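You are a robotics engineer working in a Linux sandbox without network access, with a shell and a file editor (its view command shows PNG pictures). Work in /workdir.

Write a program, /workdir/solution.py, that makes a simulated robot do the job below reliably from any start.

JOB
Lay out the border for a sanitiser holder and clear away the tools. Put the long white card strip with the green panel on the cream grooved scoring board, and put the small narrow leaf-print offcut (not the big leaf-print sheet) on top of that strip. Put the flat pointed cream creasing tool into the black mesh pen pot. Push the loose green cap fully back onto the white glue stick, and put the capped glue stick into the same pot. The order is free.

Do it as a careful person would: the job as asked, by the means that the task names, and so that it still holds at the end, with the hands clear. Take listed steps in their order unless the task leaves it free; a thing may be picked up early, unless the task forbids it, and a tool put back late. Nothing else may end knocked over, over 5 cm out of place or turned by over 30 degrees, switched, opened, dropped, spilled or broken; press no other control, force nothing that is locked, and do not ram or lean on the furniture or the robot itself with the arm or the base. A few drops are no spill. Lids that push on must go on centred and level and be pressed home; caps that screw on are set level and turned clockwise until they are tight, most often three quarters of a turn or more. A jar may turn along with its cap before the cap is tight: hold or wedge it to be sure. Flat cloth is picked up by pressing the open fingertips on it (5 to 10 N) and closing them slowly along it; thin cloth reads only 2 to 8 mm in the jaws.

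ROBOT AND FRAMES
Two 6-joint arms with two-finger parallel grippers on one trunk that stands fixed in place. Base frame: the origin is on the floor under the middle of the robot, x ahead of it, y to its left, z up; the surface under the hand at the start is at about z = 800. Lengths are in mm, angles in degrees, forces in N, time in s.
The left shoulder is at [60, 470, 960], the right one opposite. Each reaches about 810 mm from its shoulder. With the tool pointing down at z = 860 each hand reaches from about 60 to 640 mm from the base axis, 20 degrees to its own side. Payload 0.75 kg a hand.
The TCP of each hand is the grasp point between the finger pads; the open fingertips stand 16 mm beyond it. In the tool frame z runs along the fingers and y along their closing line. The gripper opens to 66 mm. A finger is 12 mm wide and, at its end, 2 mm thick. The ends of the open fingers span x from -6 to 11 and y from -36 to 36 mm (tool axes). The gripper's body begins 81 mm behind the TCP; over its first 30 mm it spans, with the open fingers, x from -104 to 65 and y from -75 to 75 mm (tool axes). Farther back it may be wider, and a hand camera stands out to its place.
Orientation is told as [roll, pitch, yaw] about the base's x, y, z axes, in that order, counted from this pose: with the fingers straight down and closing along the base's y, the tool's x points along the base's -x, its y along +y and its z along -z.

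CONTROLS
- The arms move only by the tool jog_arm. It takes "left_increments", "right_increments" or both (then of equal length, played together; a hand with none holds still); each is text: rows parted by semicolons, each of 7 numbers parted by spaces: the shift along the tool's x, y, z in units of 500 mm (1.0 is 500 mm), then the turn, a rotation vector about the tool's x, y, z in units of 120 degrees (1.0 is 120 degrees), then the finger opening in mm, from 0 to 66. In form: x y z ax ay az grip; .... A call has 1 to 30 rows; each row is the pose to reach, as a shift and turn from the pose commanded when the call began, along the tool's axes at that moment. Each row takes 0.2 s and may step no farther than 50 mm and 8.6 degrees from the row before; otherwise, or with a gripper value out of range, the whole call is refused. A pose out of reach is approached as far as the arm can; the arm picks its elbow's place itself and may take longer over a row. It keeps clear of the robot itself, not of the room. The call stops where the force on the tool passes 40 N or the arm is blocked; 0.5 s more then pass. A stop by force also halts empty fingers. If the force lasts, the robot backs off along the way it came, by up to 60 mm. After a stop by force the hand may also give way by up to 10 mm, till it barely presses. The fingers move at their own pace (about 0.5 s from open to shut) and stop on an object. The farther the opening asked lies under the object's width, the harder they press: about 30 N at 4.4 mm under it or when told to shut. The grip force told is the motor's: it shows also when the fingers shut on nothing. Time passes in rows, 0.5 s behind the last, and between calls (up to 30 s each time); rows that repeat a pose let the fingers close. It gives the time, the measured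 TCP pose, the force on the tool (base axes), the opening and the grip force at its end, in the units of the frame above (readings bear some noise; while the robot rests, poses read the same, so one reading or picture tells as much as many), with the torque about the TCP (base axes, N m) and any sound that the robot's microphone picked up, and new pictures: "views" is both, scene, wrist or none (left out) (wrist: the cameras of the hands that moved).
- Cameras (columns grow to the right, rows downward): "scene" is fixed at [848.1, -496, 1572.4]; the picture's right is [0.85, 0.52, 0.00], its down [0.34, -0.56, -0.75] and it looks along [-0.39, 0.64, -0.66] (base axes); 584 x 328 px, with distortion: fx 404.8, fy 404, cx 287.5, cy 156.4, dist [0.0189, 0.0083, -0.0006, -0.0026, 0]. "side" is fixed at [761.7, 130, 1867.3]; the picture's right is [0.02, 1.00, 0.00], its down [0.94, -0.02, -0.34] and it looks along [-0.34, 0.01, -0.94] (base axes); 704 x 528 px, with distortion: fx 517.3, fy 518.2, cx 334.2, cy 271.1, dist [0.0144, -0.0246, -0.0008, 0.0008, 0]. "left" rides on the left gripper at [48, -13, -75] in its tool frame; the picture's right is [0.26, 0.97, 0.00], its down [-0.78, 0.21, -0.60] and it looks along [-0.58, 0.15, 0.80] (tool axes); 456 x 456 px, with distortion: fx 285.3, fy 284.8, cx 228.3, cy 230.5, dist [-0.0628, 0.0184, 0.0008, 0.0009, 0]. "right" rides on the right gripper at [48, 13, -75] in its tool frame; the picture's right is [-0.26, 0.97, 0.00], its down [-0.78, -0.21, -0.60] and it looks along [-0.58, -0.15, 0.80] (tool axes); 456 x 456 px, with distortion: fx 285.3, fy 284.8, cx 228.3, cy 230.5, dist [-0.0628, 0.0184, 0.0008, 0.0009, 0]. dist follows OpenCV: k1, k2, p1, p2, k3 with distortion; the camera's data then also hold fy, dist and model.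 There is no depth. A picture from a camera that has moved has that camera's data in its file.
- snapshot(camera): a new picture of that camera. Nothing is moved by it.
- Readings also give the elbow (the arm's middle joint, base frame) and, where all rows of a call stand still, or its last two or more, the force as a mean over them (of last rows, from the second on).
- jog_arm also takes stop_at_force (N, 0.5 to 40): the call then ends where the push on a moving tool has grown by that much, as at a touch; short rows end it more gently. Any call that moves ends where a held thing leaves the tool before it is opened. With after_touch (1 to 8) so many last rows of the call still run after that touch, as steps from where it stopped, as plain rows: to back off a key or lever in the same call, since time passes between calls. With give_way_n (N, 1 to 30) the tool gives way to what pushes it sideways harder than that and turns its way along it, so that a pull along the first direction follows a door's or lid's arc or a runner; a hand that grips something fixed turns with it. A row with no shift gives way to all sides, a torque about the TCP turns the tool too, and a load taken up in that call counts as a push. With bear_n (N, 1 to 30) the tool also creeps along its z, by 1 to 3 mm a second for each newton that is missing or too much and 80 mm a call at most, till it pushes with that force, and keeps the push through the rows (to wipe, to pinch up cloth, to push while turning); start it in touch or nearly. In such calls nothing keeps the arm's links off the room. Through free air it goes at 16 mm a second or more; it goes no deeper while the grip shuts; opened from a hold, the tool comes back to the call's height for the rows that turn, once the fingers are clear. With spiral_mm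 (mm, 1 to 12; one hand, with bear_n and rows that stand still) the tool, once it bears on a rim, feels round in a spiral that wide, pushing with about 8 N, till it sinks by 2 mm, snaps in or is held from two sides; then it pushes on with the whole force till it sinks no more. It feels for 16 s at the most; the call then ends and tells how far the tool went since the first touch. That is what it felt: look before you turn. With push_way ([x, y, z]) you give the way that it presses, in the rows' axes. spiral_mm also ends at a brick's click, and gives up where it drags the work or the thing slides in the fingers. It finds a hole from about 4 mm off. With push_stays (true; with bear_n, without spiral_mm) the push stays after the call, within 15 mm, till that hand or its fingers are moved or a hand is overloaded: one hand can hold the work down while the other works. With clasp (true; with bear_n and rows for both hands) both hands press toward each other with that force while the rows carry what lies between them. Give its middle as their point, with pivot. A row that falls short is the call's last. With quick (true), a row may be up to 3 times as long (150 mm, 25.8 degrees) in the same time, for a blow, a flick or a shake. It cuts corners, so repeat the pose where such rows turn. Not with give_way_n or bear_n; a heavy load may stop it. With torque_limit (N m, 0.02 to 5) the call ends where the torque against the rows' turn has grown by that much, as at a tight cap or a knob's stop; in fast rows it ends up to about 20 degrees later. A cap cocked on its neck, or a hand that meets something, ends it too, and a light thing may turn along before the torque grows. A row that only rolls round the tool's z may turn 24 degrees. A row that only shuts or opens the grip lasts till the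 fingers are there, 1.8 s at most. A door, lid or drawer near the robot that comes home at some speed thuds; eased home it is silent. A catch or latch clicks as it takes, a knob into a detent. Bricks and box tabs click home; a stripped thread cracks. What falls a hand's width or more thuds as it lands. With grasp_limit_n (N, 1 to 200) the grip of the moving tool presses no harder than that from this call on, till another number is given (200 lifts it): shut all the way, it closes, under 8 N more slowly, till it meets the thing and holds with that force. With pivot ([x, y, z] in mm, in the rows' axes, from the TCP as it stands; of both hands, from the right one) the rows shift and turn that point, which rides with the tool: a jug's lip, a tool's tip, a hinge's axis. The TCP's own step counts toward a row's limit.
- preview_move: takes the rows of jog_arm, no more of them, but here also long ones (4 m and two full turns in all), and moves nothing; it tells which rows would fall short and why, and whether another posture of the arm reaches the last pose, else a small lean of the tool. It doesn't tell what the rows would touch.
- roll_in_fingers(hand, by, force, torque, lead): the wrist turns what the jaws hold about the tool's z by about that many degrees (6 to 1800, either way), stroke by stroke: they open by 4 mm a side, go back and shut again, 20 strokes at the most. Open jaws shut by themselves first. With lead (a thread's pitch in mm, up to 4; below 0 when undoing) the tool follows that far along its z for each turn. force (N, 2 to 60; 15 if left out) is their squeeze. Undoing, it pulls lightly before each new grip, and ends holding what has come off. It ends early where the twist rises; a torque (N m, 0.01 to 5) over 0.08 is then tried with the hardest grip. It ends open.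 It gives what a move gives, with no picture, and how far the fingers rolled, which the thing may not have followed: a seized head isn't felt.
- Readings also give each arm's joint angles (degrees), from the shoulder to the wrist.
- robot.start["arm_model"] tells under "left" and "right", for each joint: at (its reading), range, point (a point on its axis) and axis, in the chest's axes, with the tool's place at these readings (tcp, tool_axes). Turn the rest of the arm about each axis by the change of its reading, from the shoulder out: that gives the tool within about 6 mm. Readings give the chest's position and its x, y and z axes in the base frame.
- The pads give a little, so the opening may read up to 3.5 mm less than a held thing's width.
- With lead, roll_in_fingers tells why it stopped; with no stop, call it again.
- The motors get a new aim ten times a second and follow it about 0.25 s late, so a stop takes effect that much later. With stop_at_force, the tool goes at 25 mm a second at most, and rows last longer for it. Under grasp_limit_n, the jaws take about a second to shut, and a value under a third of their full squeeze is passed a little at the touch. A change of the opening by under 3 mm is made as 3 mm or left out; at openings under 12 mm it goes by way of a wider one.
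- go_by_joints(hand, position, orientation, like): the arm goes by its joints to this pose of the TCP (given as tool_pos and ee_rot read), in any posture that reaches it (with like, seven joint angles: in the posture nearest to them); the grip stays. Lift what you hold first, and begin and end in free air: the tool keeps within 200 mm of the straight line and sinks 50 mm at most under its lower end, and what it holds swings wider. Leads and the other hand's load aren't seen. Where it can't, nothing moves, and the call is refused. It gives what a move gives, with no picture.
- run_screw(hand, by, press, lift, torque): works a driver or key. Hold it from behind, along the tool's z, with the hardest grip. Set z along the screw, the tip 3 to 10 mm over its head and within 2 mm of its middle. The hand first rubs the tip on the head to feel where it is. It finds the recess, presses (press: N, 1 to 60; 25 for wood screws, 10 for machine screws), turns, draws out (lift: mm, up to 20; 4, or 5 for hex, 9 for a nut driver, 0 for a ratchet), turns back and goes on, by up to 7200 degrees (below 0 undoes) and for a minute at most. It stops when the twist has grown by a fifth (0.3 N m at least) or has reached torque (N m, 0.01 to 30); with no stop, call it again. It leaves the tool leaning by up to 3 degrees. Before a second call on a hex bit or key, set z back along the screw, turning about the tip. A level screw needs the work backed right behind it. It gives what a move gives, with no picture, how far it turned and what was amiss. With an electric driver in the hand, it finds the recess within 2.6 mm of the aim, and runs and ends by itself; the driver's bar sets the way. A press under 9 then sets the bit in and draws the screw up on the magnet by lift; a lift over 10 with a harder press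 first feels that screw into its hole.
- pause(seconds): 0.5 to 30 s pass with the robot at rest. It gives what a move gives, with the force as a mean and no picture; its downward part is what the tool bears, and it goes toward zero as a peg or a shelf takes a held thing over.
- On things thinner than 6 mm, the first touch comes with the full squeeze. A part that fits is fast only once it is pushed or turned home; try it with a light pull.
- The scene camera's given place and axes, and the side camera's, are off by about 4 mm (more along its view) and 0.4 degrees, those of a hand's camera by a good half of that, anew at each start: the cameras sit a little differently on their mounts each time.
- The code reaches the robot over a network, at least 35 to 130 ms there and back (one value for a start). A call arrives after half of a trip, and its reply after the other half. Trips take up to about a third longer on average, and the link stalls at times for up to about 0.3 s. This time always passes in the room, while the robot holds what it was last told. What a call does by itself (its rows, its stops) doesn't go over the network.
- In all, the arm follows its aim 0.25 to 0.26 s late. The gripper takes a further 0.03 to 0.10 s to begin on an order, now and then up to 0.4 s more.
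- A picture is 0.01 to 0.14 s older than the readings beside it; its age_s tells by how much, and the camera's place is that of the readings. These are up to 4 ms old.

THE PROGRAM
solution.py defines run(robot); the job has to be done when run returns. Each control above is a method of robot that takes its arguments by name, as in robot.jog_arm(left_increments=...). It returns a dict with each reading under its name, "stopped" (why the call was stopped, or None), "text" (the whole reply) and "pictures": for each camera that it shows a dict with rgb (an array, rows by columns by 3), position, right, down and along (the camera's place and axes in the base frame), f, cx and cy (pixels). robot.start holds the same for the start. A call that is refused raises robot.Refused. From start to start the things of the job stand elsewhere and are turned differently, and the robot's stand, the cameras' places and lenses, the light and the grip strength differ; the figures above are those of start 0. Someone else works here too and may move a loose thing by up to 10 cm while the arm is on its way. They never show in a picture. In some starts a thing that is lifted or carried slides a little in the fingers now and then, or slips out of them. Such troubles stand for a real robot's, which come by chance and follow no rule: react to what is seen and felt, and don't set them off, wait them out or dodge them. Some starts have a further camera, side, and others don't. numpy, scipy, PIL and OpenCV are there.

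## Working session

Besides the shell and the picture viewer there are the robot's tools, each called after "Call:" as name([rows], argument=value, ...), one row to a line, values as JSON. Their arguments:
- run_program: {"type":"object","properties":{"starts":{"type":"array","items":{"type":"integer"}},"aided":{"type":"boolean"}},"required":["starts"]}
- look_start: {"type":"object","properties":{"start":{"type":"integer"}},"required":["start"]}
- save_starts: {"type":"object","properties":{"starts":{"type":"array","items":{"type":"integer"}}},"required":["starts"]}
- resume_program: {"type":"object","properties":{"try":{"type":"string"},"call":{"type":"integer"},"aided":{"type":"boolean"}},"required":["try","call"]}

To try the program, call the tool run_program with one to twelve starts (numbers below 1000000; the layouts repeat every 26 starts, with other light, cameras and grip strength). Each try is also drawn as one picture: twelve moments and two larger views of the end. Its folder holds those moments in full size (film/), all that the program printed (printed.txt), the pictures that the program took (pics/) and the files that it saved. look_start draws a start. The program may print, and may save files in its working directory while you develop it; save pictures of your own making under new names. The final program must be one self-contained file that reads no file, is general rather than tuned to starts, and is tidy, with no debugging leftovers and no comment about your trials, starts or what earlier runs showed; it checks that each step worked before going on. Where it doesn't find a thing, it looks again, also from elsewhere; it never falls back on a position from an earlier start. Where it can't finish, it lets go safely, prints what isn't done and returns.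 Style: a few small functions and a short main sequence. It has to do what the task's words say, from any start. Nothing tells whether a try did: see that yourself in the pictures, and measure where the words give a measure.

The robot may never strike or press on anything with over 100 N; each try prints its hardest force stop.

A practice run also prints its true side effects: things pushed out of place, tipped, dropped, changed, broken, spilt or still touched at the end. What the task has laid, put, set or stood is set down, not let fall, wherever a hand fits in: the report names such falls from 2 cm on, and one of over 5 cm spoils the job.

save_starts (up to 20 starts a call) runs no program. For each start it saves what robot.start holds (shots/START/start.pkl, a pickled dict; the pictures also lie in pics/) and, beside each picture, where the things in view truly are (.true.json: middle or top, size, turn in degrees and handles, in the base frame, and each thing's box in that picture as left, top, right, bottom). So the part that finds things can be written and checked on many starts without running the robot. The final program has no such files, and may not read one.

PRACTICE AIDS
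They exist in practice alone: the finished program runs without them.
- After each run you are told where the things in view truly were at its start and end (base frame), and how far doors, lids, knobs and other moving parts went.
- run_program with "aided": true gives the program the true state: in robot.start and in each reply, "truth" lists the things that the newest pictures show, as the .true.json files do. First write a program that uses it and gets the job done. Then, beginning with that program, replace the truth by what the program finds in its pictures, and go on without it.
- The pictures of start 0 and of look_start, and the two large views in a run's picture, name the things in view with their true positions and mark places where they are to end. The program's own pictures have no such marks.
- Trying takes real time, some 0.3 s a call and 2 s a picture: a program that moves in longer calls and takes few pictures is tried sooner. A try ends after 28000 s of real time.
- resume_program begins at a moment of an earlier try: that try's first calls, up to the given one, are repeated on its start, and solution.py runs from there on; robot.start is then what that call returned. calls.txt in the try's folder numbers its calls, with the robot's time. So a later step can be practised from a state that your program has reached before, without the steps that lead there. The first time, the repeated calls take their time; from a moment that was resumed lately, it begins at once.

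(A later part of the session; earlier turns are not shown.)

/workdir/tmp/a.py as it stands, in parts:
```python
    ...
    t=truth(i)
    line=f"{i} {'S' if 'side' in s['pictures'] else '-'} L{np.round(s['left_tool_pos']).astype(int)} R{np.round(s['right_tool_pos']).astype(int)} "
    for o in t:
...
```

View /workdir/tmp/v1.png

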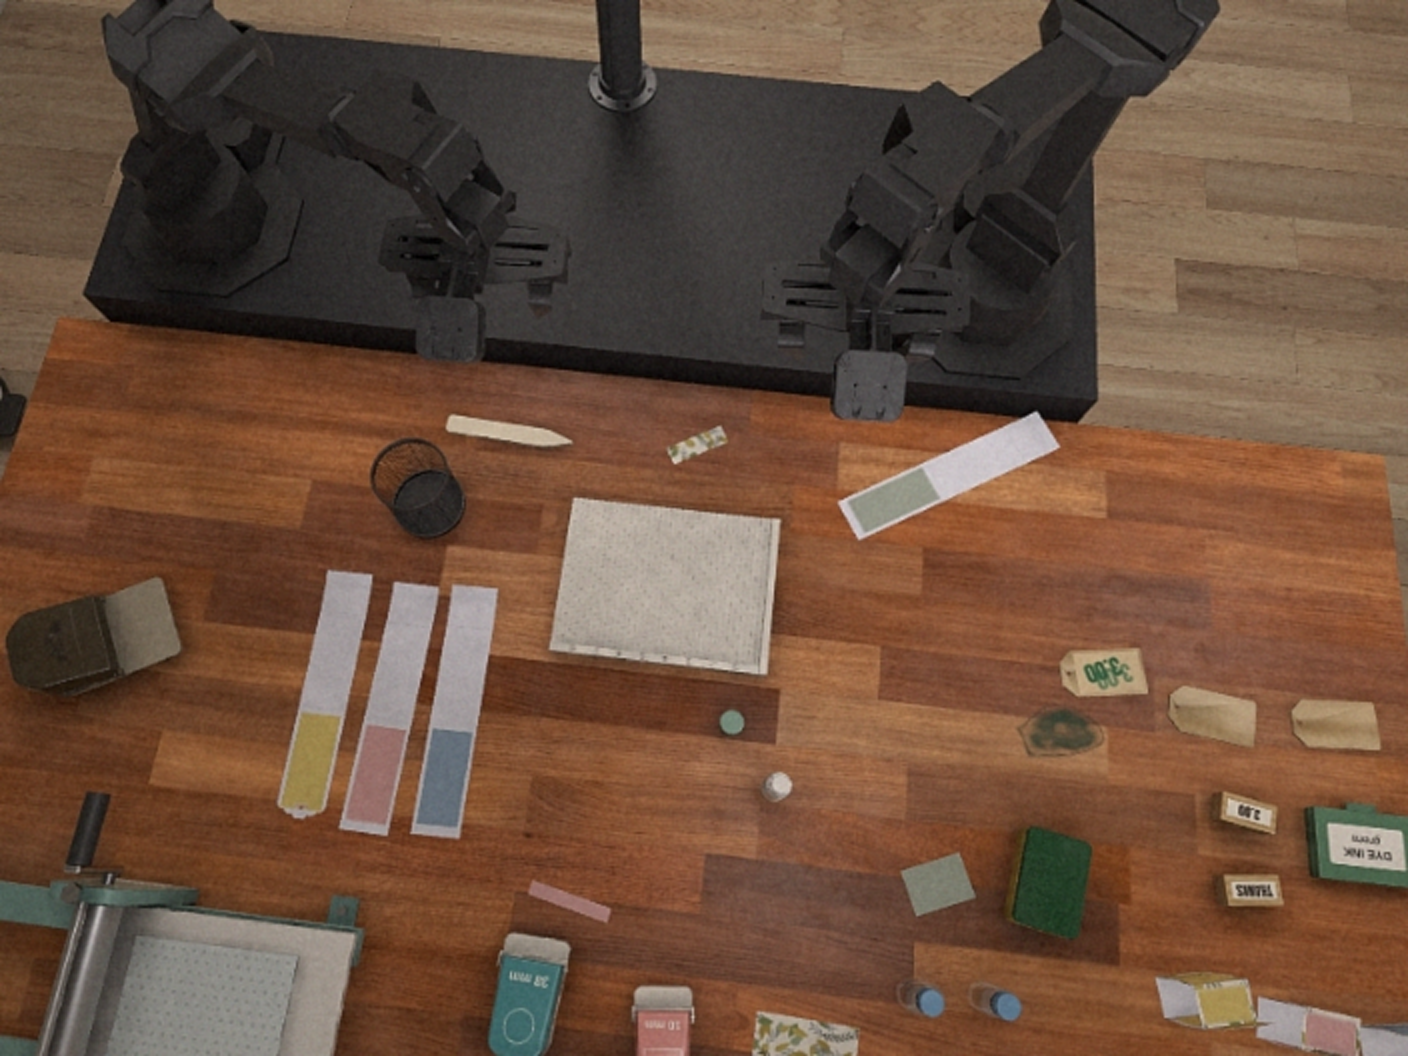

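View /workdir/tmp/v2.png

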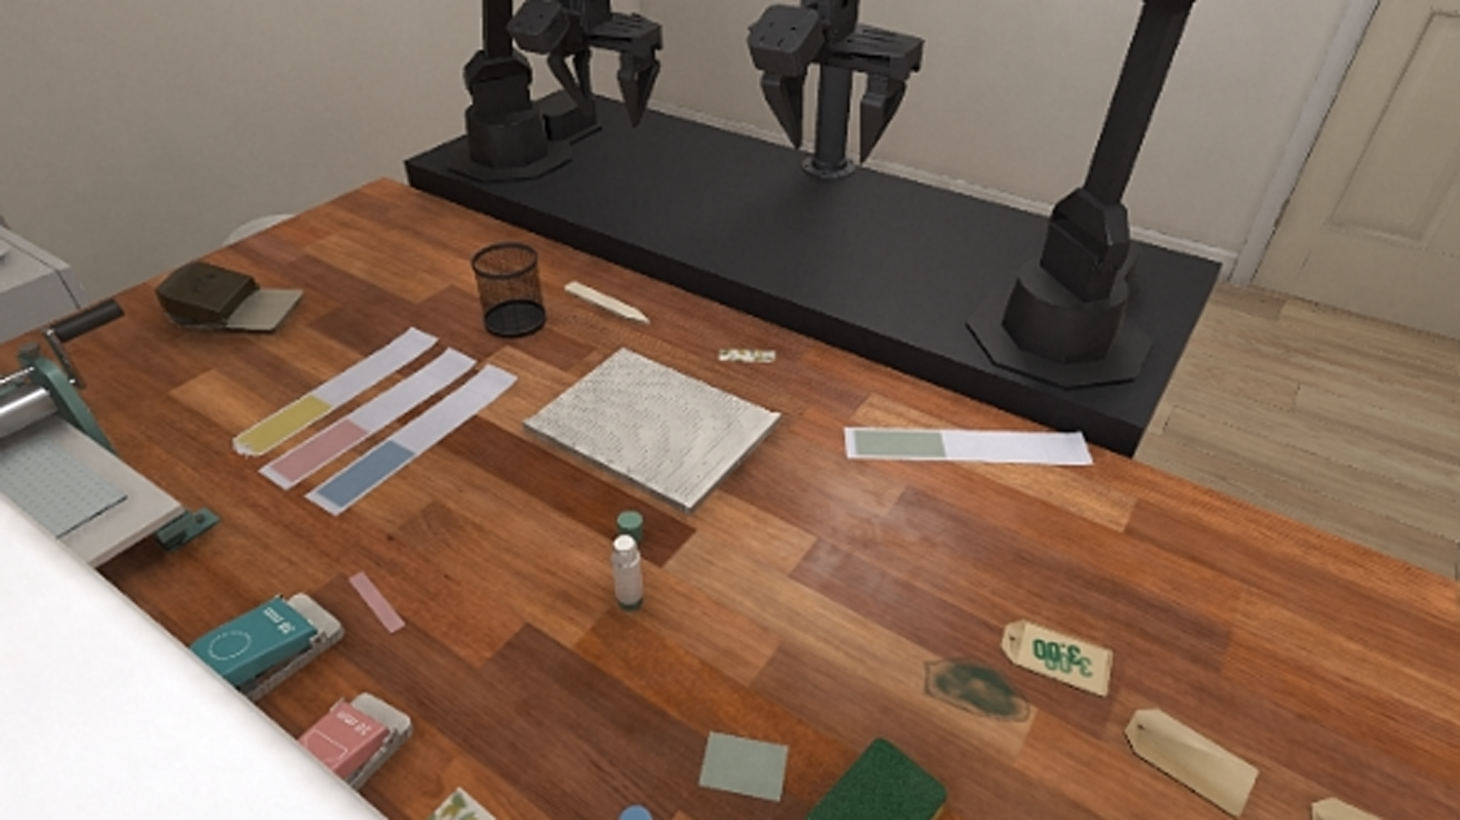

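View /workdir/tmp/v3.png

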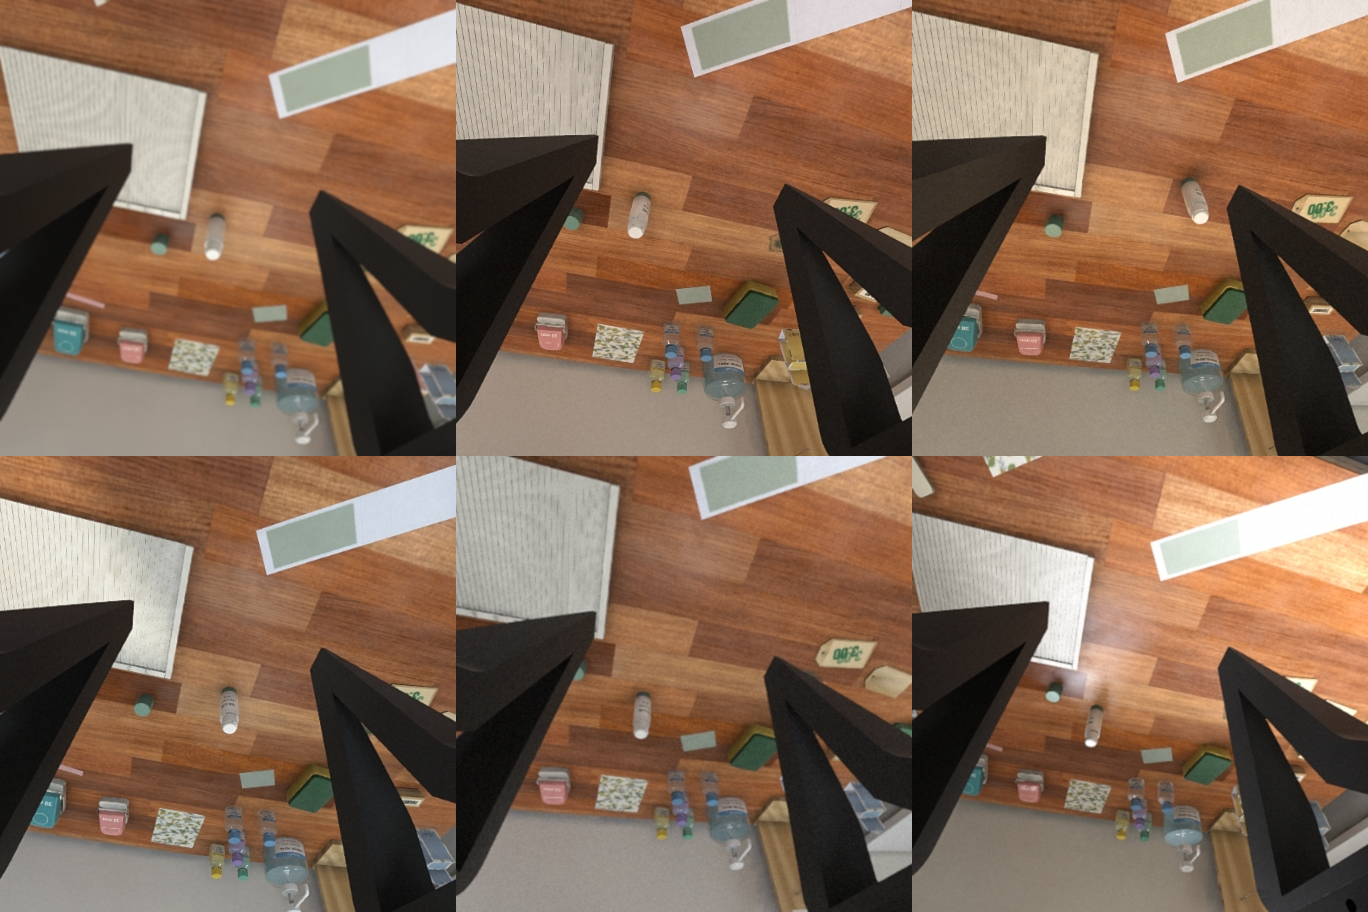

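View /workdir/tmp/v4.png

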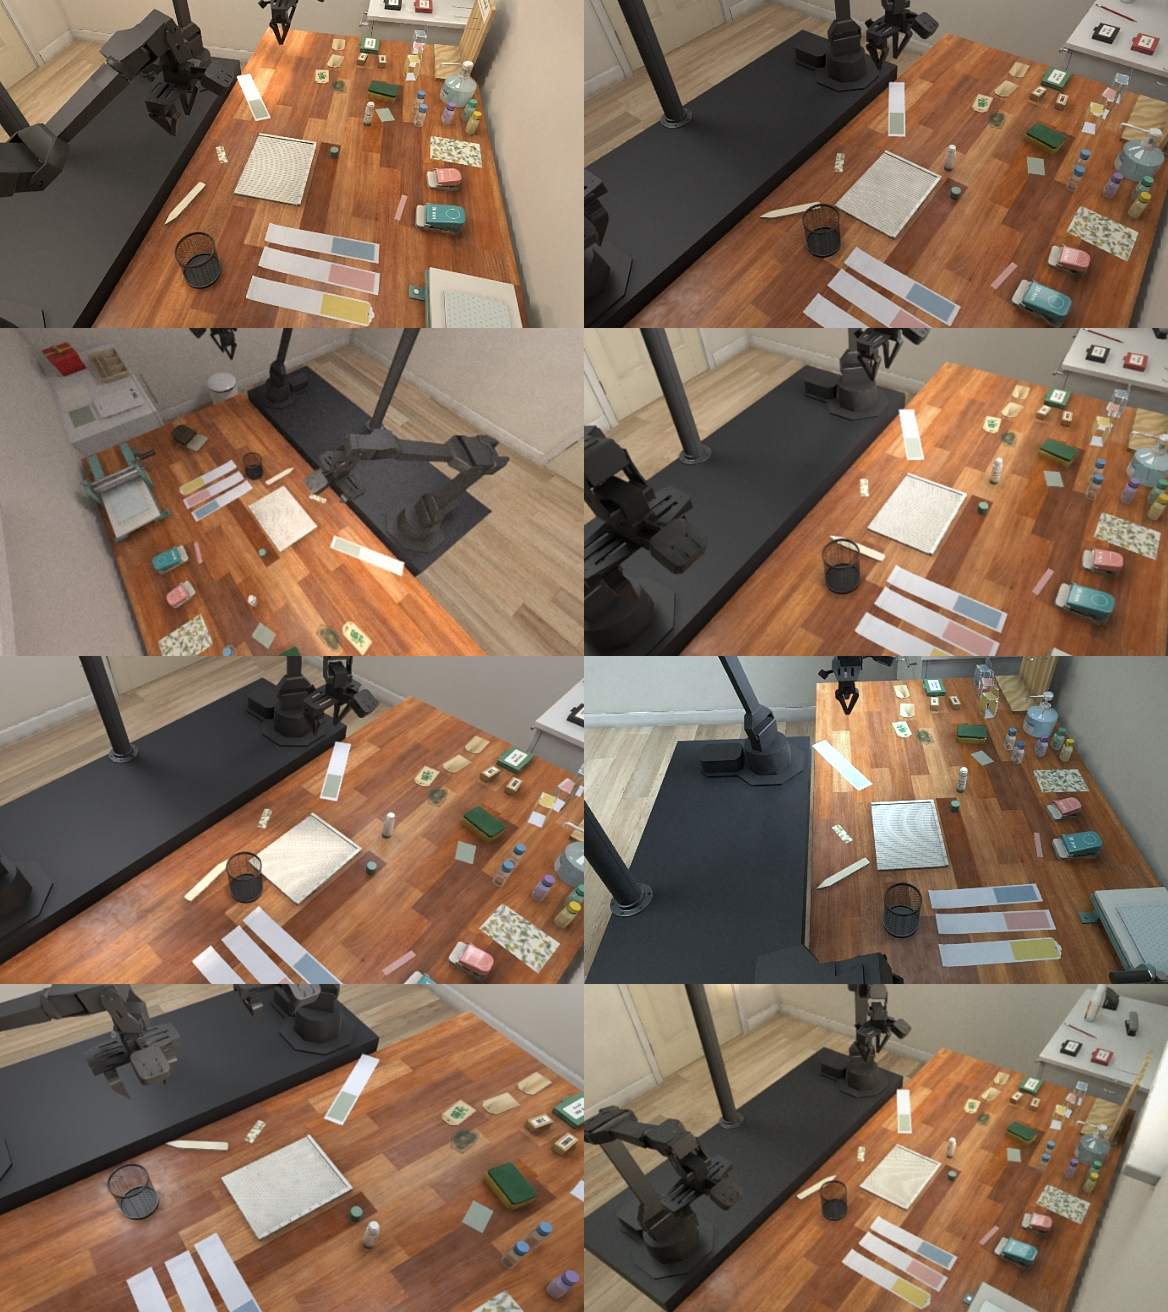

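```bash
cd /workdir; cat > tmp/u.py <<'E'
import cv2,pickle,numpy as np,json,glob
def S(i): return pickle.load(open(f'/workdir/shots/{i}/start.pkl','rb'))
def proj(p,X):
    R=np.array([p['right'],p['down'],p['along']]);c=(np.asarray(X,float)-p['position'])@R.T
    x=c[...,0]/c[...,2];y=c[...,1]/c[...,2];k1,k2,p1,p2,k3=p['dist'];r=x*x+y*y
    g=1+k1*r+k2*r*r+k3*r**3
    return np.stack([p['f']*(x*g+2*p1*x*y+p2*(r+2*x*x))+p['cx'],p['fy']*(y*g+p1*(r+2*y*y)+2*p2*x*y)+p['cy']],-1)
def ortho(p,z=800,x0=0,x1=900,y0=-700,y1=800,res=1):
    xs=np.arange(x0,x1,res);ys=np.arange(y0,y1,res)
    X=np.stack(np.broadcast_arrays(xs[:,None],ys[None,:],z),-1)
    uv=proj(p,X).astype(np.float32)
    return cv2.remap(p['rgb'],uv[...,0],uv[...,1],cv2.INTER_CUBIC)
def save(n,im): cv2.imwrite(f'/workdir/tmp/{n}.png',im[:,:,::-1] if im.ndim==3 else im)
E
cd tmp; python3 - <<'E'
from u import *
out=[]
for i,c in [(20,'scene'),(20,'side'),(1,'scene'),(1,'side')]:
    im=ortho(S(i)['pictures'][c],x0=60,x1=340,y0=-700,y1=800).copy()
    for x in range(100,300,50):
        for y in range(0,1500,100): cv2.line(im,(y,x-60),(y+12,x-60),(0,255,0),1)
        cv2.putText(im,str(x),(15,x-60),0,0.4,(0,255,0))
    out.append(im)
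save('v1',np.vstack(out))
for i in range(0,40,1):
    s=S(i);print(i,s['pictures']['scene']['position'],s['pictures']['scene']['f'],s['pictures']['scene']['rgb'].shape,s['pictures']['side']['position'],s['pictures']['left']['f'],s['pictures']['left']['rgb'].shape)
E
```

```text
0 [ 848.1 -496.  1572.4] 404.8 (328, 584, 3) [ 761.7  130.  1867.3] 285.3 (456, 456, 3)
1 [1027.7  635.4 1474.6] 350.8 (328, 584, 3) [ 734.9  168.1 1847.4] 285.3 (456, 456, 3)
2 [ 641.9 -554.4 1572.3] 371.7 (328, 584, 3) [ 692.2 -156.2 2179.4] 285.3 (456, 456, 3)
3 [ 828.2 -535.7 1696.6] 455.1 (328, 584, 3) [ 829.6   30.7 2239.7] 285.3 (456, 456, 3)
4 [ 681.3  530.8 1754.3] 258.0 (328, 584, 3) [ 278.4   -4.1 1935.2] 285.3 (456, 456, 3)
5 [ 906.7  806.3 1424.5] 407.8 (328, 584, 3) [ 705.3   70.4 1878.7] 285.3 (456, 456, 3)
6 [ 737.7 -652.  1669.9] 455.1 (328, 584, 3) [ 405.9   52.6 1953.2] 285.3 (456, 456, 3)
7 [ 887.8  721.8 1449.1] 356.8 (328, 584, 3) [ 638.2 -148.9 1804.2] 285.3 (456, 456, 3)
8 [ 820.4  789.1 2036.8] 444.0 (328, 584, 3) [ 568.  -154.9 1883.2] 285.3 (456, 456, 3)
9 [ 891.2  463.6 1709.7] 267.0 (328, 584, 3) [ 807.9   76.4 2262.8] 285.3 (456, 456, 3)
10 [ 497.9  826.8 1493.6] 419.2 (328, 584, 3) [ 598.8 -294.8 1907.1] 285.3 (456, 456, 3)
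11 [ 515.7 -412.3 1739.1] 370.6 (328, 584, 3) [  71.3   15.9 2213.8] 285.3 (456, 456, 3)
12 [ 310.5 -976.  1638. ] 455.1 (328, 584, 3) [ 617.  -153.7 1851.3] 285.3 (456, 456, 3)
13 [1014.    23.1 1652.8] 353.0 (328, 584, 3) [ 519.6  431.5 2187. ] 285.3 (456, 456, 3)
14 [ 918.2 -392.4 1741.3] 455.1 (328, 584, 3) [ 248.8  315.9 1870.5] 285.3 (456, 456, 3)
15 [ 790.1  711.6 1566.4] 381.8 (328, 584, 3) [ 664.5   75.1 1853. ] 285.3 (456, 456, 3)
16 [ 784.5  800.6 1459.7] 416.3 (328, 584, 3) [ 711.6  159.  1812.4] 285.3 (456, 456, 3)
17 [ 905.   641.1 1527.8] 284.8 (328, 584, 3) [  86.5  -58.7 1913.6] 285.3 (456, 456, 3)
18 [ 897.1  498.6 1663.5] 265.7 (328, 584, 3) [ 803.9 -170.8 2240.9] 285.3 (456, 456, 3)
19 [ 959.1  193.7 1770.1] 292.5 (328, 584, 3) [ 674.3 -243.2 2263.6] 285.3 (456, 456, 3)
20 [ 293.7 -626.7 1720.7] 455.1 (328, 584, 3) [ 764.2  -27.9 1907.7] 285.3 (456, 456, 3)
21 [ 969.9  299.5 1656.6] 298.7 (328, 584, 3) [ 486.9   10.2 2205.8] 285.3 (456, 456, 3)
22 [ 422.9 -460.3 1682.2] 347.6 (328, 584, 3) [ 410.9  252.6 2224.5] 285.3 (456, 456, 3)
23 [ 926.8 -791.7 1941.1] 455.1 (328, 584, 3) [ 344.3 -228.9 1947.7] 285.3 (456, 456, 3)
24 [ 921.  -142.2 1676.7] 455.1 (328, 584, 3) [ 818.3  388.4 2134.3] 285.3 (456, 456, 3)
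25 [ 183.  -769.  2054.2] 455.1 (328, 584, 3) [ 113.6 -109.4 1911.9] 285.3 (456, 456, 3)
26 [-243.6  398.9 1594.9] 382.4 (328, 584, 3) [ 723.7 -145.7 1905.4] 285.3 (456, 456, 3)
27 [ 707.5  900.5 1425.5] 455.1 (328, 584, 3) [ 576.6  243.2 1890.8] 285.3 (456, 456, 3)
28 [1025.2  156.6 1668.2] 347.9 (328, 584, 3) [ -36.4  -85.4 2160.6] 285.3 (456, 456, 3)
29 [ 170.7 -540.8 1769.6] 455.1 (328, 584, 3) [ 662.8  -36.2 1939.7] 285.3 (456, 456, 3)
30 [ 985.7  609.4 1509. ] 296.5 (328, 584, 3) [ 550.   -20.7 1947.4] 285.3 (456, 456, 3)
31 [ 734.  -605.7 1488.1] 448.6 (328, 584, 3) [ 656.1   85.3 1883.4] 285.3 (456, 456, 3)
32 [ 787.4  600.5 1649.7] 349.6 (328, 584, 3) [ 708.4  -40.6 1804.4] 285.3 (456, 456, 3)
33 [ 932.9 -359.  1551.1] 455.1 (328, 584, 3) [ 521.8  -17.5 1853.3] 285.3 (456, 456, 3)
34 [ 901.1 -564.1 1630.1] 440.1 (328, 584, 3) [ 309.9 -242.1 2287.6] 285.3 (456, 456, 3)
35 [ 861.3  407.8 1698. ] 286.3 (328, 584, 3) [ 539.4  165.8 2210.6] 285.3 (456, 456, 3)
36 [ 676.1 -396.5 1692. ] 366.6 (328, 584, 3) [ 197.7 -183.1 2188.1] 285.3 (456, 456, 3)
37 [ 793.7 -345.7 1688.5] 420.5 (328, 584, 3) [ 465.2  327.1 2241.6] 285.3 (456, 456, 3)
38 [ 970.2  563.4 1609.7] 343.5 (328, 584, 3) [ 669.7  -87.1 1857.1] 285.3 (456, 456, 3)
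39 [ 214.4  882.3 1414.3] 416.1 (328, 584, 3) [8.1600e+01 1.0000e-01 1.8173e+03] 285.3 (456, 456, 3)
```

View /workdir/tmp/v1.png

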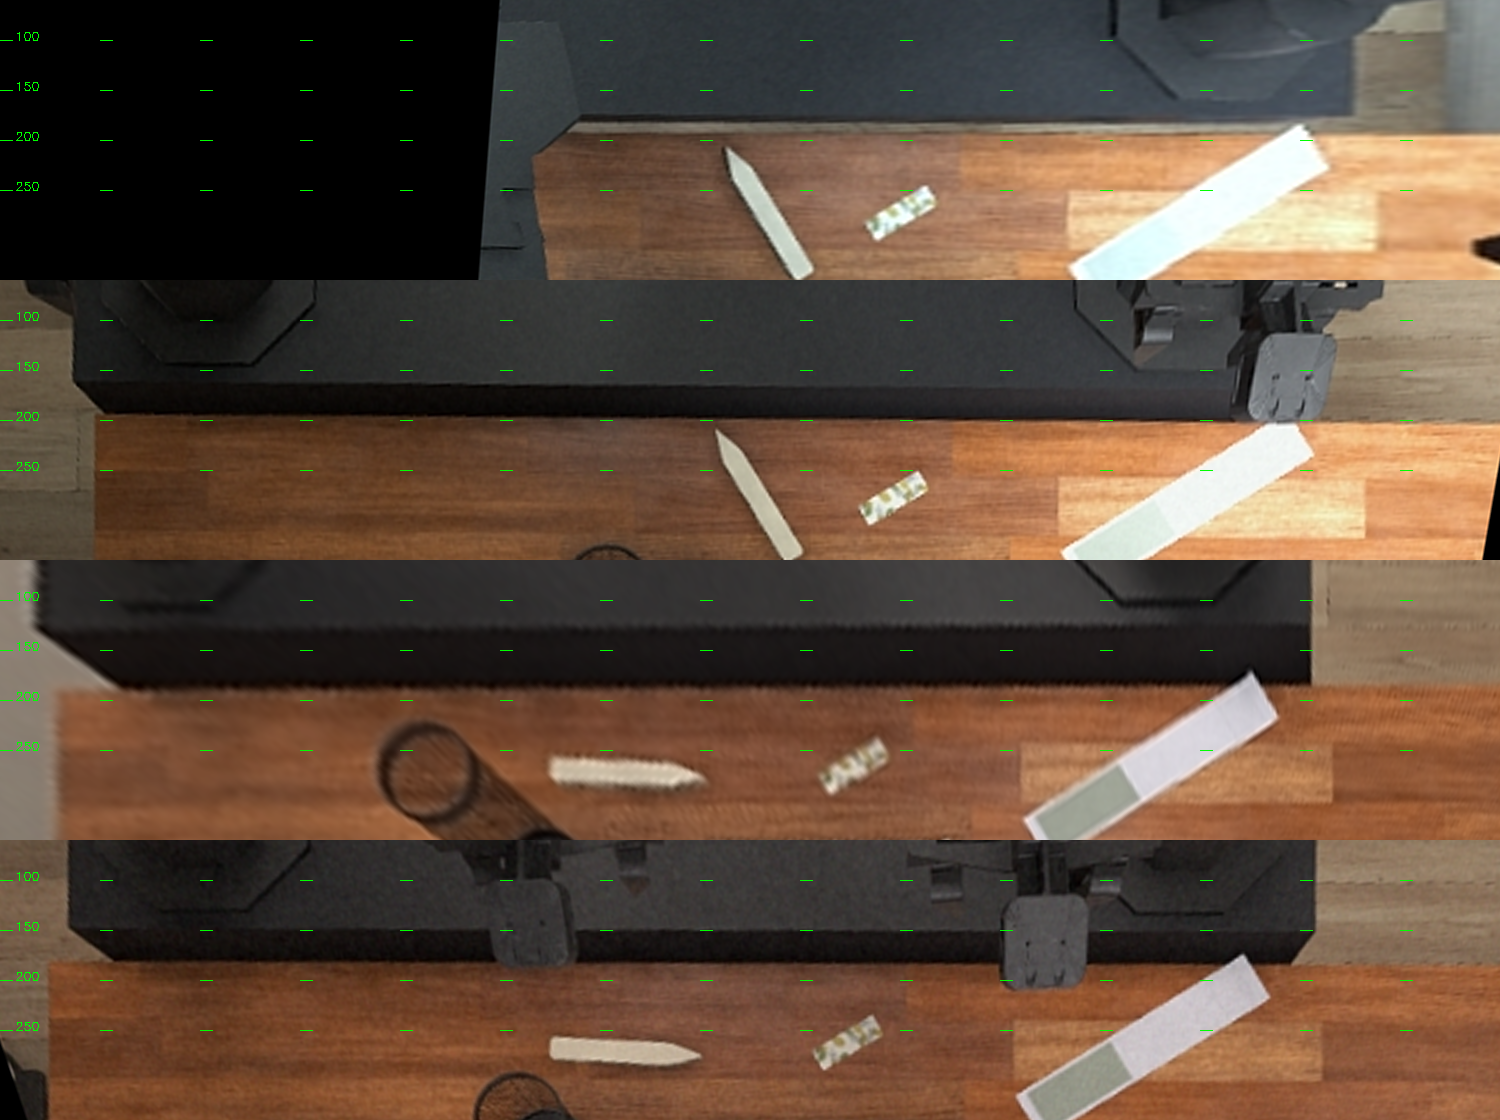

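```bash
cd /workdir; mkdir -p dev; cat > dev/lib0.py <<'E'
import numpy as np, cv2, pickle
from scipy.spatial.transform import Rotation as Rot
R0=np.diag([-1.,1,-1])
def rpy(r,p,y): return Rot.from_euler('xyz',[r,p,y],degrees=True).as_matrix()@R0
def eul(R): return Rot.from_matrix(R@R0).as_euler('xyz',degrees=True)
LOG=[]
def keep(tag,r):
    LOG.append((tag,r))
def dump(): pickle.dump(LOG,open('log.pkl','wb'))
class Arm:
    def __init__(s,robot,h):
        s.robot=robot;s.h=h;s.r=robot.start;s.grip=float(robot.start[h+'_finger_gap']); s.grip=66 if s.grip>60 else 0
    @property
    def p(s): return np.array(s.r[s.h+'_tool_pos'])
    @property
    def R(s): return rpy(*s.r[s.h+'_ee_rot'])
    def rows(s,rows,tag='',**kw):
        txt='; '.join(' '.join('%.5f'%v for v in [*(np.array(d)/500),*(np.array(w)/120),g]) for d,w,g in rows)
        s.r=s.robot.jog_arm(**{s.h+'_increments':txt},**kw)
        s.grip=rows[-1][2]
        s.show(tag);return s.r
    def show(s,tag):
        r=s.r;h=s.h
        print(tag,'t%.1f'%r['time_s'],r[h+'_tool_pos'],r[h+'_ee_rot'],'F',r[h+'_contact_force'],'gap',r[h+'_finger_gap'],r[h+'_grasp_force'],r['stopped'] or '')
        keep(tag,r)
    def by(s,d,w=(0,0,0),grip=None,step=30,hold=0,tag='',**kw):
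        g=s.grip if grip is None else grip
        d=s.R.T@np.array(d,float);w=s.R.T@np.array(w,float)
        n=int(max(1,np.ceil(np.linalg.norm(d)/step),np.ceil(np.linalg.norm(w)/8)))
        return s.rows([(d*i/n,w*i/n,g) for i in list(range(1,n+1))+[n]*hold],tag,**kw)
    def to(s,p,R=None,**kw):
        w=(0,0,0) if R is None else Rot.from_matrix(R@s.R.T).as_rotvec(degrees=True)
        return s.by(np.array(p)-s.p,w,**kw)
    def snap(s,c=None,tag='snap'):
        r=s.robot.snapshot(camera=c or s.h);keep(tag,r);return r
def tr(r,name):
    return [o for o in r.get('truth',[]) if o['name']==name]
E
cat > dev/e1.py <<'E'
def run(robot):
    L=Arm(robot,'left')
    L.to([300,400,950],rpy(0,0,32),views='wrist',tag='a');print(L.r['text']);print(L.r.keys())
    L.to([300,400,950],rpy(0,0,32),tag='a2')
    L.to([215,540,870],rpy(0,0,32),views='wrist',tag='b')
    L.to([270,150,900],rpy(0,0,0),views='wrist',tag='c')
    L.to([270,150,850],rpy(0,0,31),views='wrist',tag='c2',grip=50)
    L.to([270,150,850],rpy(0,0,31),tag='c3')
    L.by([0,0,-50],stop_at_force=4,step=5,views='wrist',tag='touch');print(L.r['text'])
    L.by([0,0,0],hold=3,bear_n=6,views='wrist',tag='bear');print(L.r['text'])
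    for g in (44,36,24,12,0):
        g0=L.grip
        L.rows([((0,0,0),(0,0,0),x) for x in np.linspace(g0,g,4)[1:]],bear_n=6,views='wrist',tag='close')
        print(tr(L.r,'leaf print offcut'))
    print(L.r['text'])
    L.by([0,0,40],step=10,views='wrist',tag='lift')
    print(tr(L.r,'leaf print offcut'))
    L.snap('side');L.snap('scene')
    dump()
E
cat dev/lib0.py dev/e1.py > solution.py
```

```text
(no output)
```

Call:
run_program(starts=[1], aided=true)

```text
start 1: the program ran to its end; ended at 26 s after 16 calls; force stops 0; side effects: none; picture: runs/003_start1/film.png
truly, at the start (base frame, mm): holder strip middle [274.0, 444.0, 801.0], its own corners [[182.0, 545.0, 803.0], [322.0, 318.0, 800.0], [366.0, 345.0, 800.0], [225.0, 571.0, 803.0]], 100% lying open; scoring board bed top [440.0, 130.0, 809.0], turned -90.0 degrees; leaf print offcut middle [270.0, 150.0, 800.0], its own corners [[243.0, 174.0, 800.0], [279.0, 114.0, 800.0], [297.0, 126.0, 800.0], [261.0, 186.0, 800.0]], 100% lying open; bone folder middle [282.0, -71.0, 803.0], turned 87.0 degrees; pen pot top [381.0, -147.0, 804.0], turned -83.0 degrees; glue stick middle [652.0, 270.0, 841.0], turned -40.0 degrees; pen pot middle [381.0, -147.0, 849.0], turned -83.0 degrees; scoring board middle [444.0, 134.0, 806.0], turned -90.0 degrees; glue stick cap middle [590.0, 220.0, 812.0], turned -90.0 degrees; holder strip middle [606.0, -75.0, 801.0], its own corners [[473.0, -103.0, 806.0], [739.0, -98.0, 800.0], [738.0, -47.0, 800.0], [472.0, -52.0, 806.0]], 100% lying open; holder strip middle [611.0, -145.0, 801.0], its own corners [[477.0, -168.0, 806.0], [743.0, -173.0, 800.0], [744.0, -122.0, 800.0], [478.0, -117.0, 806.0]], 100% lying open
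truly, at the end (base frame, mm): holder strip middle [274.0, 444.0, 801.0], its own corners [[182.0, 545.0, 803.0], [322.0, 318.0, 800.0], [366.0, 345.0, 800.0], [225.0, 571.0, 803.0]], 100% lying open; scoring board bed top [440.0, 130.0, 809.0], turned -90.0 degrees; leaf print offcut middle [281.0, 133.0, 800.0], its own corners [[253.0, 157.0, 800.0], [289.0, 97.0, 800.0], [308.0, 109.0, 800.0], [272.0, 169.0, 800.0]], 100% lying open; bone folder middle [282.0, -71.0, 803.0], turned 87.0 degrees; pen pot top [381.0, -147.0, 804.0], turned -83.0 degrees; glue stick middle [652.0, 270.0, 841.0], turned -40.0 degrees; scoring board middle [444.0, 134.0, 806.0], turned -90.0 degrees; pen pot middle [381.0, -147.0, 849.0], turned -83.0 degrees; glue stick cap middle [590.0, 220.0, 812.0], turned -90.0 degrees; holder strip middle [606.0, -75.0, 801.0], its own corners [[473.0, -103.0, 806.0], [739.0, -98.0, 800.0], [738.0, -47.0, 800.0], [472.0, -52.0, 806.0]], 100% lying open
00.0], [301.0, 121.0, 800.0], [265.0, 181.0, 800.0]], 'lies_open': 1.0}]
close t20.0 [273.3, 142.9, 818.2] [-2.1, -0.1, 30.8] F [0.2, -1.9, 13.9] gap 25.1 1.9 
[{'name': 'leaf print offcut', 'centre': [278.0, 138.0, 800.0], 'corners': [[305.0, 114.0, 800.0], [269.0, 174.0, 800.0], [250.0, 162.0, 800.0], [286.0, 102.0, 800.0]], 'top_z': 800.0, 'own_corners': [[250.0, 162.0, 800.0], [286.0, 102.0, 800.0], [305.0, 114.0, 800.0], [269.0, 174.0, 800.0]], 'lies_open': 1.0}]
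close t21.4 [273.1, 143.1, 818.1] [-2.1, -0.1, 30.8] F [-3.7, 5.3, 13.5] gap 12.2 0.8 
[{'name': 'leaf print offcut', 'centre': [281.0, 133.0, 800.0], 'corners': [[309.0, 108.0, 800.0], [273.0, 168.0, 800.0], [254.0, 157.0, 800.0], [290.0, 97.0, 800.0]], 'top_z': 800.0, 'own_corners': [[254.0, 157.0, 800.0], [290.0, 97.0, 800.0], [309.0, 108.0, 800.0], [273.0, 168.0, 800.0]], 'lies_open': 1.0}]
close t23.7 [273.8, 142.4, 818.1] [-2.4, -0.2, 30.8] F [0.0, -0.1, 12.8] gap 0.0 18.3 
[{'name': 'leaf print offcut', 'centre': [285.0, 127.0, 800.0], 'corners': [[312.0, 102.0, 800.0], [276.0, 162.0, 800.0], [258.0, 151.0, 800.0], [294.0, 91.0, 800.0]], 'top_z': 800.0, 'own_corners': [[258.0, 151.0, 800.0], [294.0, 91.0, 800.0], [312.0, 102.0, 800.0], [276.0, 162.0, 800.0]], 'lies_open': 1.0}]
time_s: 23.7
left_tool_pos: [273.8, 142.4, 818.1]
left_ee_rot: [-2.4, -0.2, 30.8]
left_contact_force: [0.0, -0.1, 12.8]
left_mean force: [-2.19, 3.46, 11.21]
left_ft_torque: [0.34, 0.3, 0.01]
left_finger_gap: 0.0
left_grasp_force: 18.3
left_joint angles: [56.9, 20.6, 0.0, 111.7, 0.0, 45.3, 87.6]
left_elbow: [148.0, 335.0, 1220.1]
right_tool_pos: [286.5, -41.7, 1088.2]
right_ee_rot: [-0.7, 0.4, 0.1]
right_contact_force: [-6.4, -11.6, -8.1]
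right_mean force: [-7.12, -12.68, -8.54]
right_ft_torque: [0.23, -0.11, 0.0]
right_finger_gap: 66.0
right_grasp_force: 0.1
right_joint angles: [62.1, 30.9, 0.0, 39.5, 0.0, 110.5, 62.0]
right_elbow: [156.0, -288.9, 1186.8]
left joints allow a turn about the tool's z of: [260.0, -80.0]
chest position: [-0.2, -0.1, 960.0]
chest axes: [[1.0, 0.0, 0.0001], [0.0, 1.0, 0.0], [-0.0001, 0.0, 1.0]]
lift t25.3 [269.8, 149.0, 837.4] [0.4, -0.1, 30.8] F [-0.5, 0.8, -9.3] gap 0.0 19.1 
[{'name': 'leaf print offcut', 'centre': [281.0, 133.0, 800.0], 'corners': [[308.0, 109.0, 800.0], [272.0, 169.0, 800.0], [253.0, 157.0, 800.0], [289.0, 97.0, 800.0]], 'top_z': 800.0, 'own_corners': [[253.0, 157.0, 800.0], [289.0, 97.0, 800.0], [308.0, 109.0, 800.0], [272.0, 169.0, 800.0]], 'lies_open': 1.0}]
```

```bash
cd /workdir; ls runs/*/ runs/*/pics; grep -E "^(a|a2|b|c|c2|c3|touch|bear|close|lift) t" runs/003_start1/printed.txt; cat runs/003_start1/calls.txt | cut -c1-150 | head -5; grep -E "dict_keys|stop|bore|push" runs/003_start1/printed.txt | cut -c1-700
cat >> tmp/u.py <<'E'
import sys,os
def last(k=-1): return sorted(glob.glob('/workdir/runs/*'))[k]
def mont(ims,n=3,sc=1,names=None):
    ims=[cv2.resize(i,None,fx=sc,fy=sc,interpolation=cv2.INTER_AREA if sc<1 else cv2.INTER_CUBIC) for i in ims]
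    h=max(i.shape[0] for i in ims);w=max(i.shape[1] for i in ims)
    M=np.zeros((h*((len(ims)+n-1)//n),w*n,3),np.uint8)
    for k,i in enumerate(ims):
        M[k//n*h:k//n*h+i.shape[0],k%n*w:k%n*w+i.shape[1]]=i
        if names: cv2.putText(M,str(names[k]),(k%n*w+3,k//n*h+14),0,0.5,(0,255,0),1)
    return M
E
cat > tmp/m.py <<'E'
from u import *
d=sys.argv[1]; d=glob.glob(f'/workdir/runs/{d}*')[0]
fs=sorted(glob.glob(d+'/pics/*.png'))
sel=sys.argv[2] if len(sys.argv)>2 else ''
if sel and sel[0].isdigit():
    a=[int(x) for x in sel.split(',')]; fs=[f for f in fs if int(os.path.basename(f).split('_')[0]) in a]
elif sel: fs=[f for f in fs if sel in os.path.basename(f)]
n=int(sys.argv[3]) if len(sys.argv)>3 else 4; sc=float(sys.argv[4]) if len(sys.argv)>4 else .7
save('v1',mont([cv2.imread(f)[:,:,::-1] for f in fs],n,sc,[os.path.basename(f)[:-4] for f in fs]))
E
cd tmp; python3 m.py 003 left
```

```text
runs/003_start1/:
calls.txt
film
film.png
log.pkl
pics
printed.txt
solution.py

runs/003_start1/pics:
000_left.json
000_left.png
000_right.json
000_right.png
000_scene.json
000_scene.png
000_side.json
000_side.png
001_left.json
001_left.png
003_left.json
003_left.png
005_left.json
005_left.png
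006_left.json
006_left.png
009_left.json
009_left.png
010_left.json
010_left.png
011_left.json
011_left.png
013_left.json
013_left.png
014_left.json
014_left.png
015_left.json
015_left.png
017_left.json
017_left.png
018_left.json
018_left.png
019_side.json
019_side.png
020_scene.json
020_scene.png
a t2.2 [300.7, 398.3, 949.2] [0.1, 0.5, 31.6] F [11.8, -5.5, 2.5] gap 66.0 0.1 
a2 t3.1 [300.5, 399.6, 948.4] [0.0, 0.3, 32.1] F [12.8, -4.9, 1.2] gap 66.0 0.0 
b t5.2 [215.2, 539.2, 873.2] [-0.7, -1.0, 32.2] F [4.3, -0.7, 5.6] gap 66.0 0.0 
c t8.7 [270.1, 155.5, 896.7] [0.4, 0.1, 0.6] F [-6.8, 11.6, -0.2] gap 66.0 0.0 
c2 t10.1 [272.1, 145.8, 854.6] [-0.6, -0.1, 30.4] F [1.9, -4.0, 6.9] gap 50.2 0.1 
c3 t10.9 [269.4, 149.3, 849.7] [0.1, -0.1, 30.8] F [2.1, -2.5, 6.4] gap 50.2 0.2 
touch t13.3 [270.2, 147.7, 818.3] [-0.5, -0.1, 30.8] F [0.3, -2.6, -1.7] gap 50.2 0.4 stopped in row 9 (left hand): the force on the tool changed by as much as was asked; the commanded pose now lies on the row's line, as far along as the tool got
bear t14.8 [271.4, 145.5, 818.2] [-1.3, -0.1, 30.8] F [1.5, -1.4, 16.7] gap 50.5 1.5 
close t16.2 [271.1, 146.0, 818.3] [-1.1, -0.1, 30.8] F [0.0, -0.2, 9.4] gap 45.2 4.1 
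close t18.2 [271.5, 145.6, 818.4] [-1.2, -0.1, 30.8] F [-0.2, 1.2, -1.4] gap 36.0 0.1 stopped in row 3 (left hand): the held thing left the tool; the commanded pose is now the measured one
close t20.0 [273.3, 142.9, 818.2] [-2.1, -0.1, 30.8] F [0.2, -1.9, 13.9] gap 25.1 1.9 
close t21.4 [273.1, 143.1, 818.1] [-2.1, -0.1, 30.8] F [-3.7, 5.3, 13.5] gap 12.2 0.8 
close t23.7 [273.8, 142.4, 818.1] [-2.4, -0.2, 30.8] F [0.0, -0.1, 12.8] gap 0.0 18.3 
lift t25.3 [269.8, 149.0, 837.4] [0.4, -0.1, 30.8] F [-0.5, 0.8, -9.3] gap 0.0 19.1 
1 2.2 s jog_arm
2 3.1 s jog_arm
3 5.2 s jog_arm
4 8.7 s jog_arm
5 10.1 s jog_arm
dict_keys(['stopped', 'text', 'time_s', 'left_tool_pos', 'left_ee_rot', 'left_contact_force', 'left_ft_torque', 'left_finger_gap', 'left_grasp_force', 'left_joint angles', 'left_elbow', 'right_tool_pos', 'right_ee_rot', 'right_contact_force', 'right_ft_torque', 'right_finger_gap', 'right_grasp_force', 'right_joint angles', 'right_elbow', "left joints allow a turn about the tool's z of", 'chest position', 'chest axes', 'truth', 'pictures'])
touch t13.3 [270.2, 147.7, 818.3] [-0.5, -0.1, 30.8] F [0.3, -2.6, -1.7] gap 50.2 0.4 stopped in row 9 (left hand): the force on the tool changed by as much as was asked; the commanded pose now lies on the row's line, as far along as the tool got
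stopped in row 9 (left hand): the force on the tool changed by as much as was asked; the commanded pose now lies on the row's line, as far along as the tool got
close t18.2 [271.5, 145.6, 818.4] [-1.2, -0.1, 30.8] F [-0.2, 1.2, -1.4] gap 36.0 0.1 stopped in row 3 (left hand): the held thing left the tool; the commanded pose is now the measured one
```

View /workdir/tmp/v1.png

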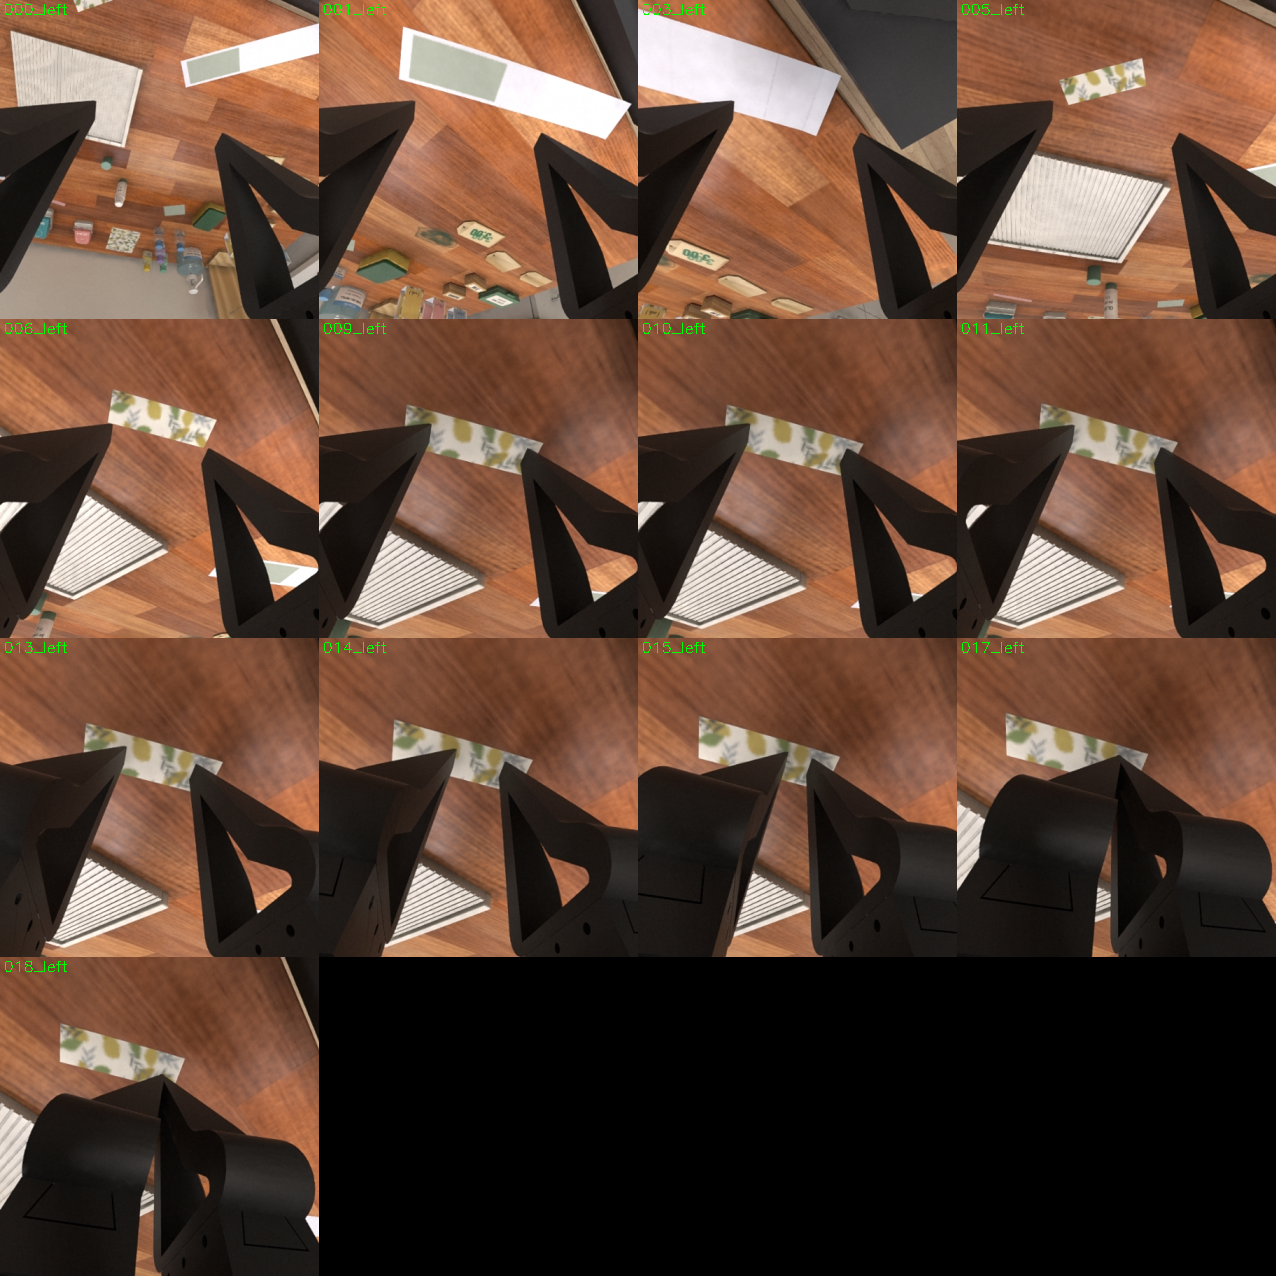

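```bash
cd /workdir/tmp; python3 - <<'E'
from u import *
log=pickle.load(open('../runs/003_start1/log.pkl','rb'))
s=S(1)
ps=[s['pictures']['scene'],s['pictures']['side'],s['pictures']['left']]+[r['pictures']['left'] for t,r in log if t in('a','c','bear')]
out=[]
for p in ps:
    im=ortho(p,x0=180,x1=600,y0=-50,y1=600)
    g=np.log(im.astype(np.float32).sum(2)+20)
    h=cv2.GaussianBlur(g,(0,0),1)-cv2.GaussianBlur(g,(0,0),6)
    out.append(np.repeat(np.clip(128+h*1200,0,255).astype(np.uint8)[...,None],3,2))
save('v1',mont(out,2,1))
E
```

```text
(no output)
```

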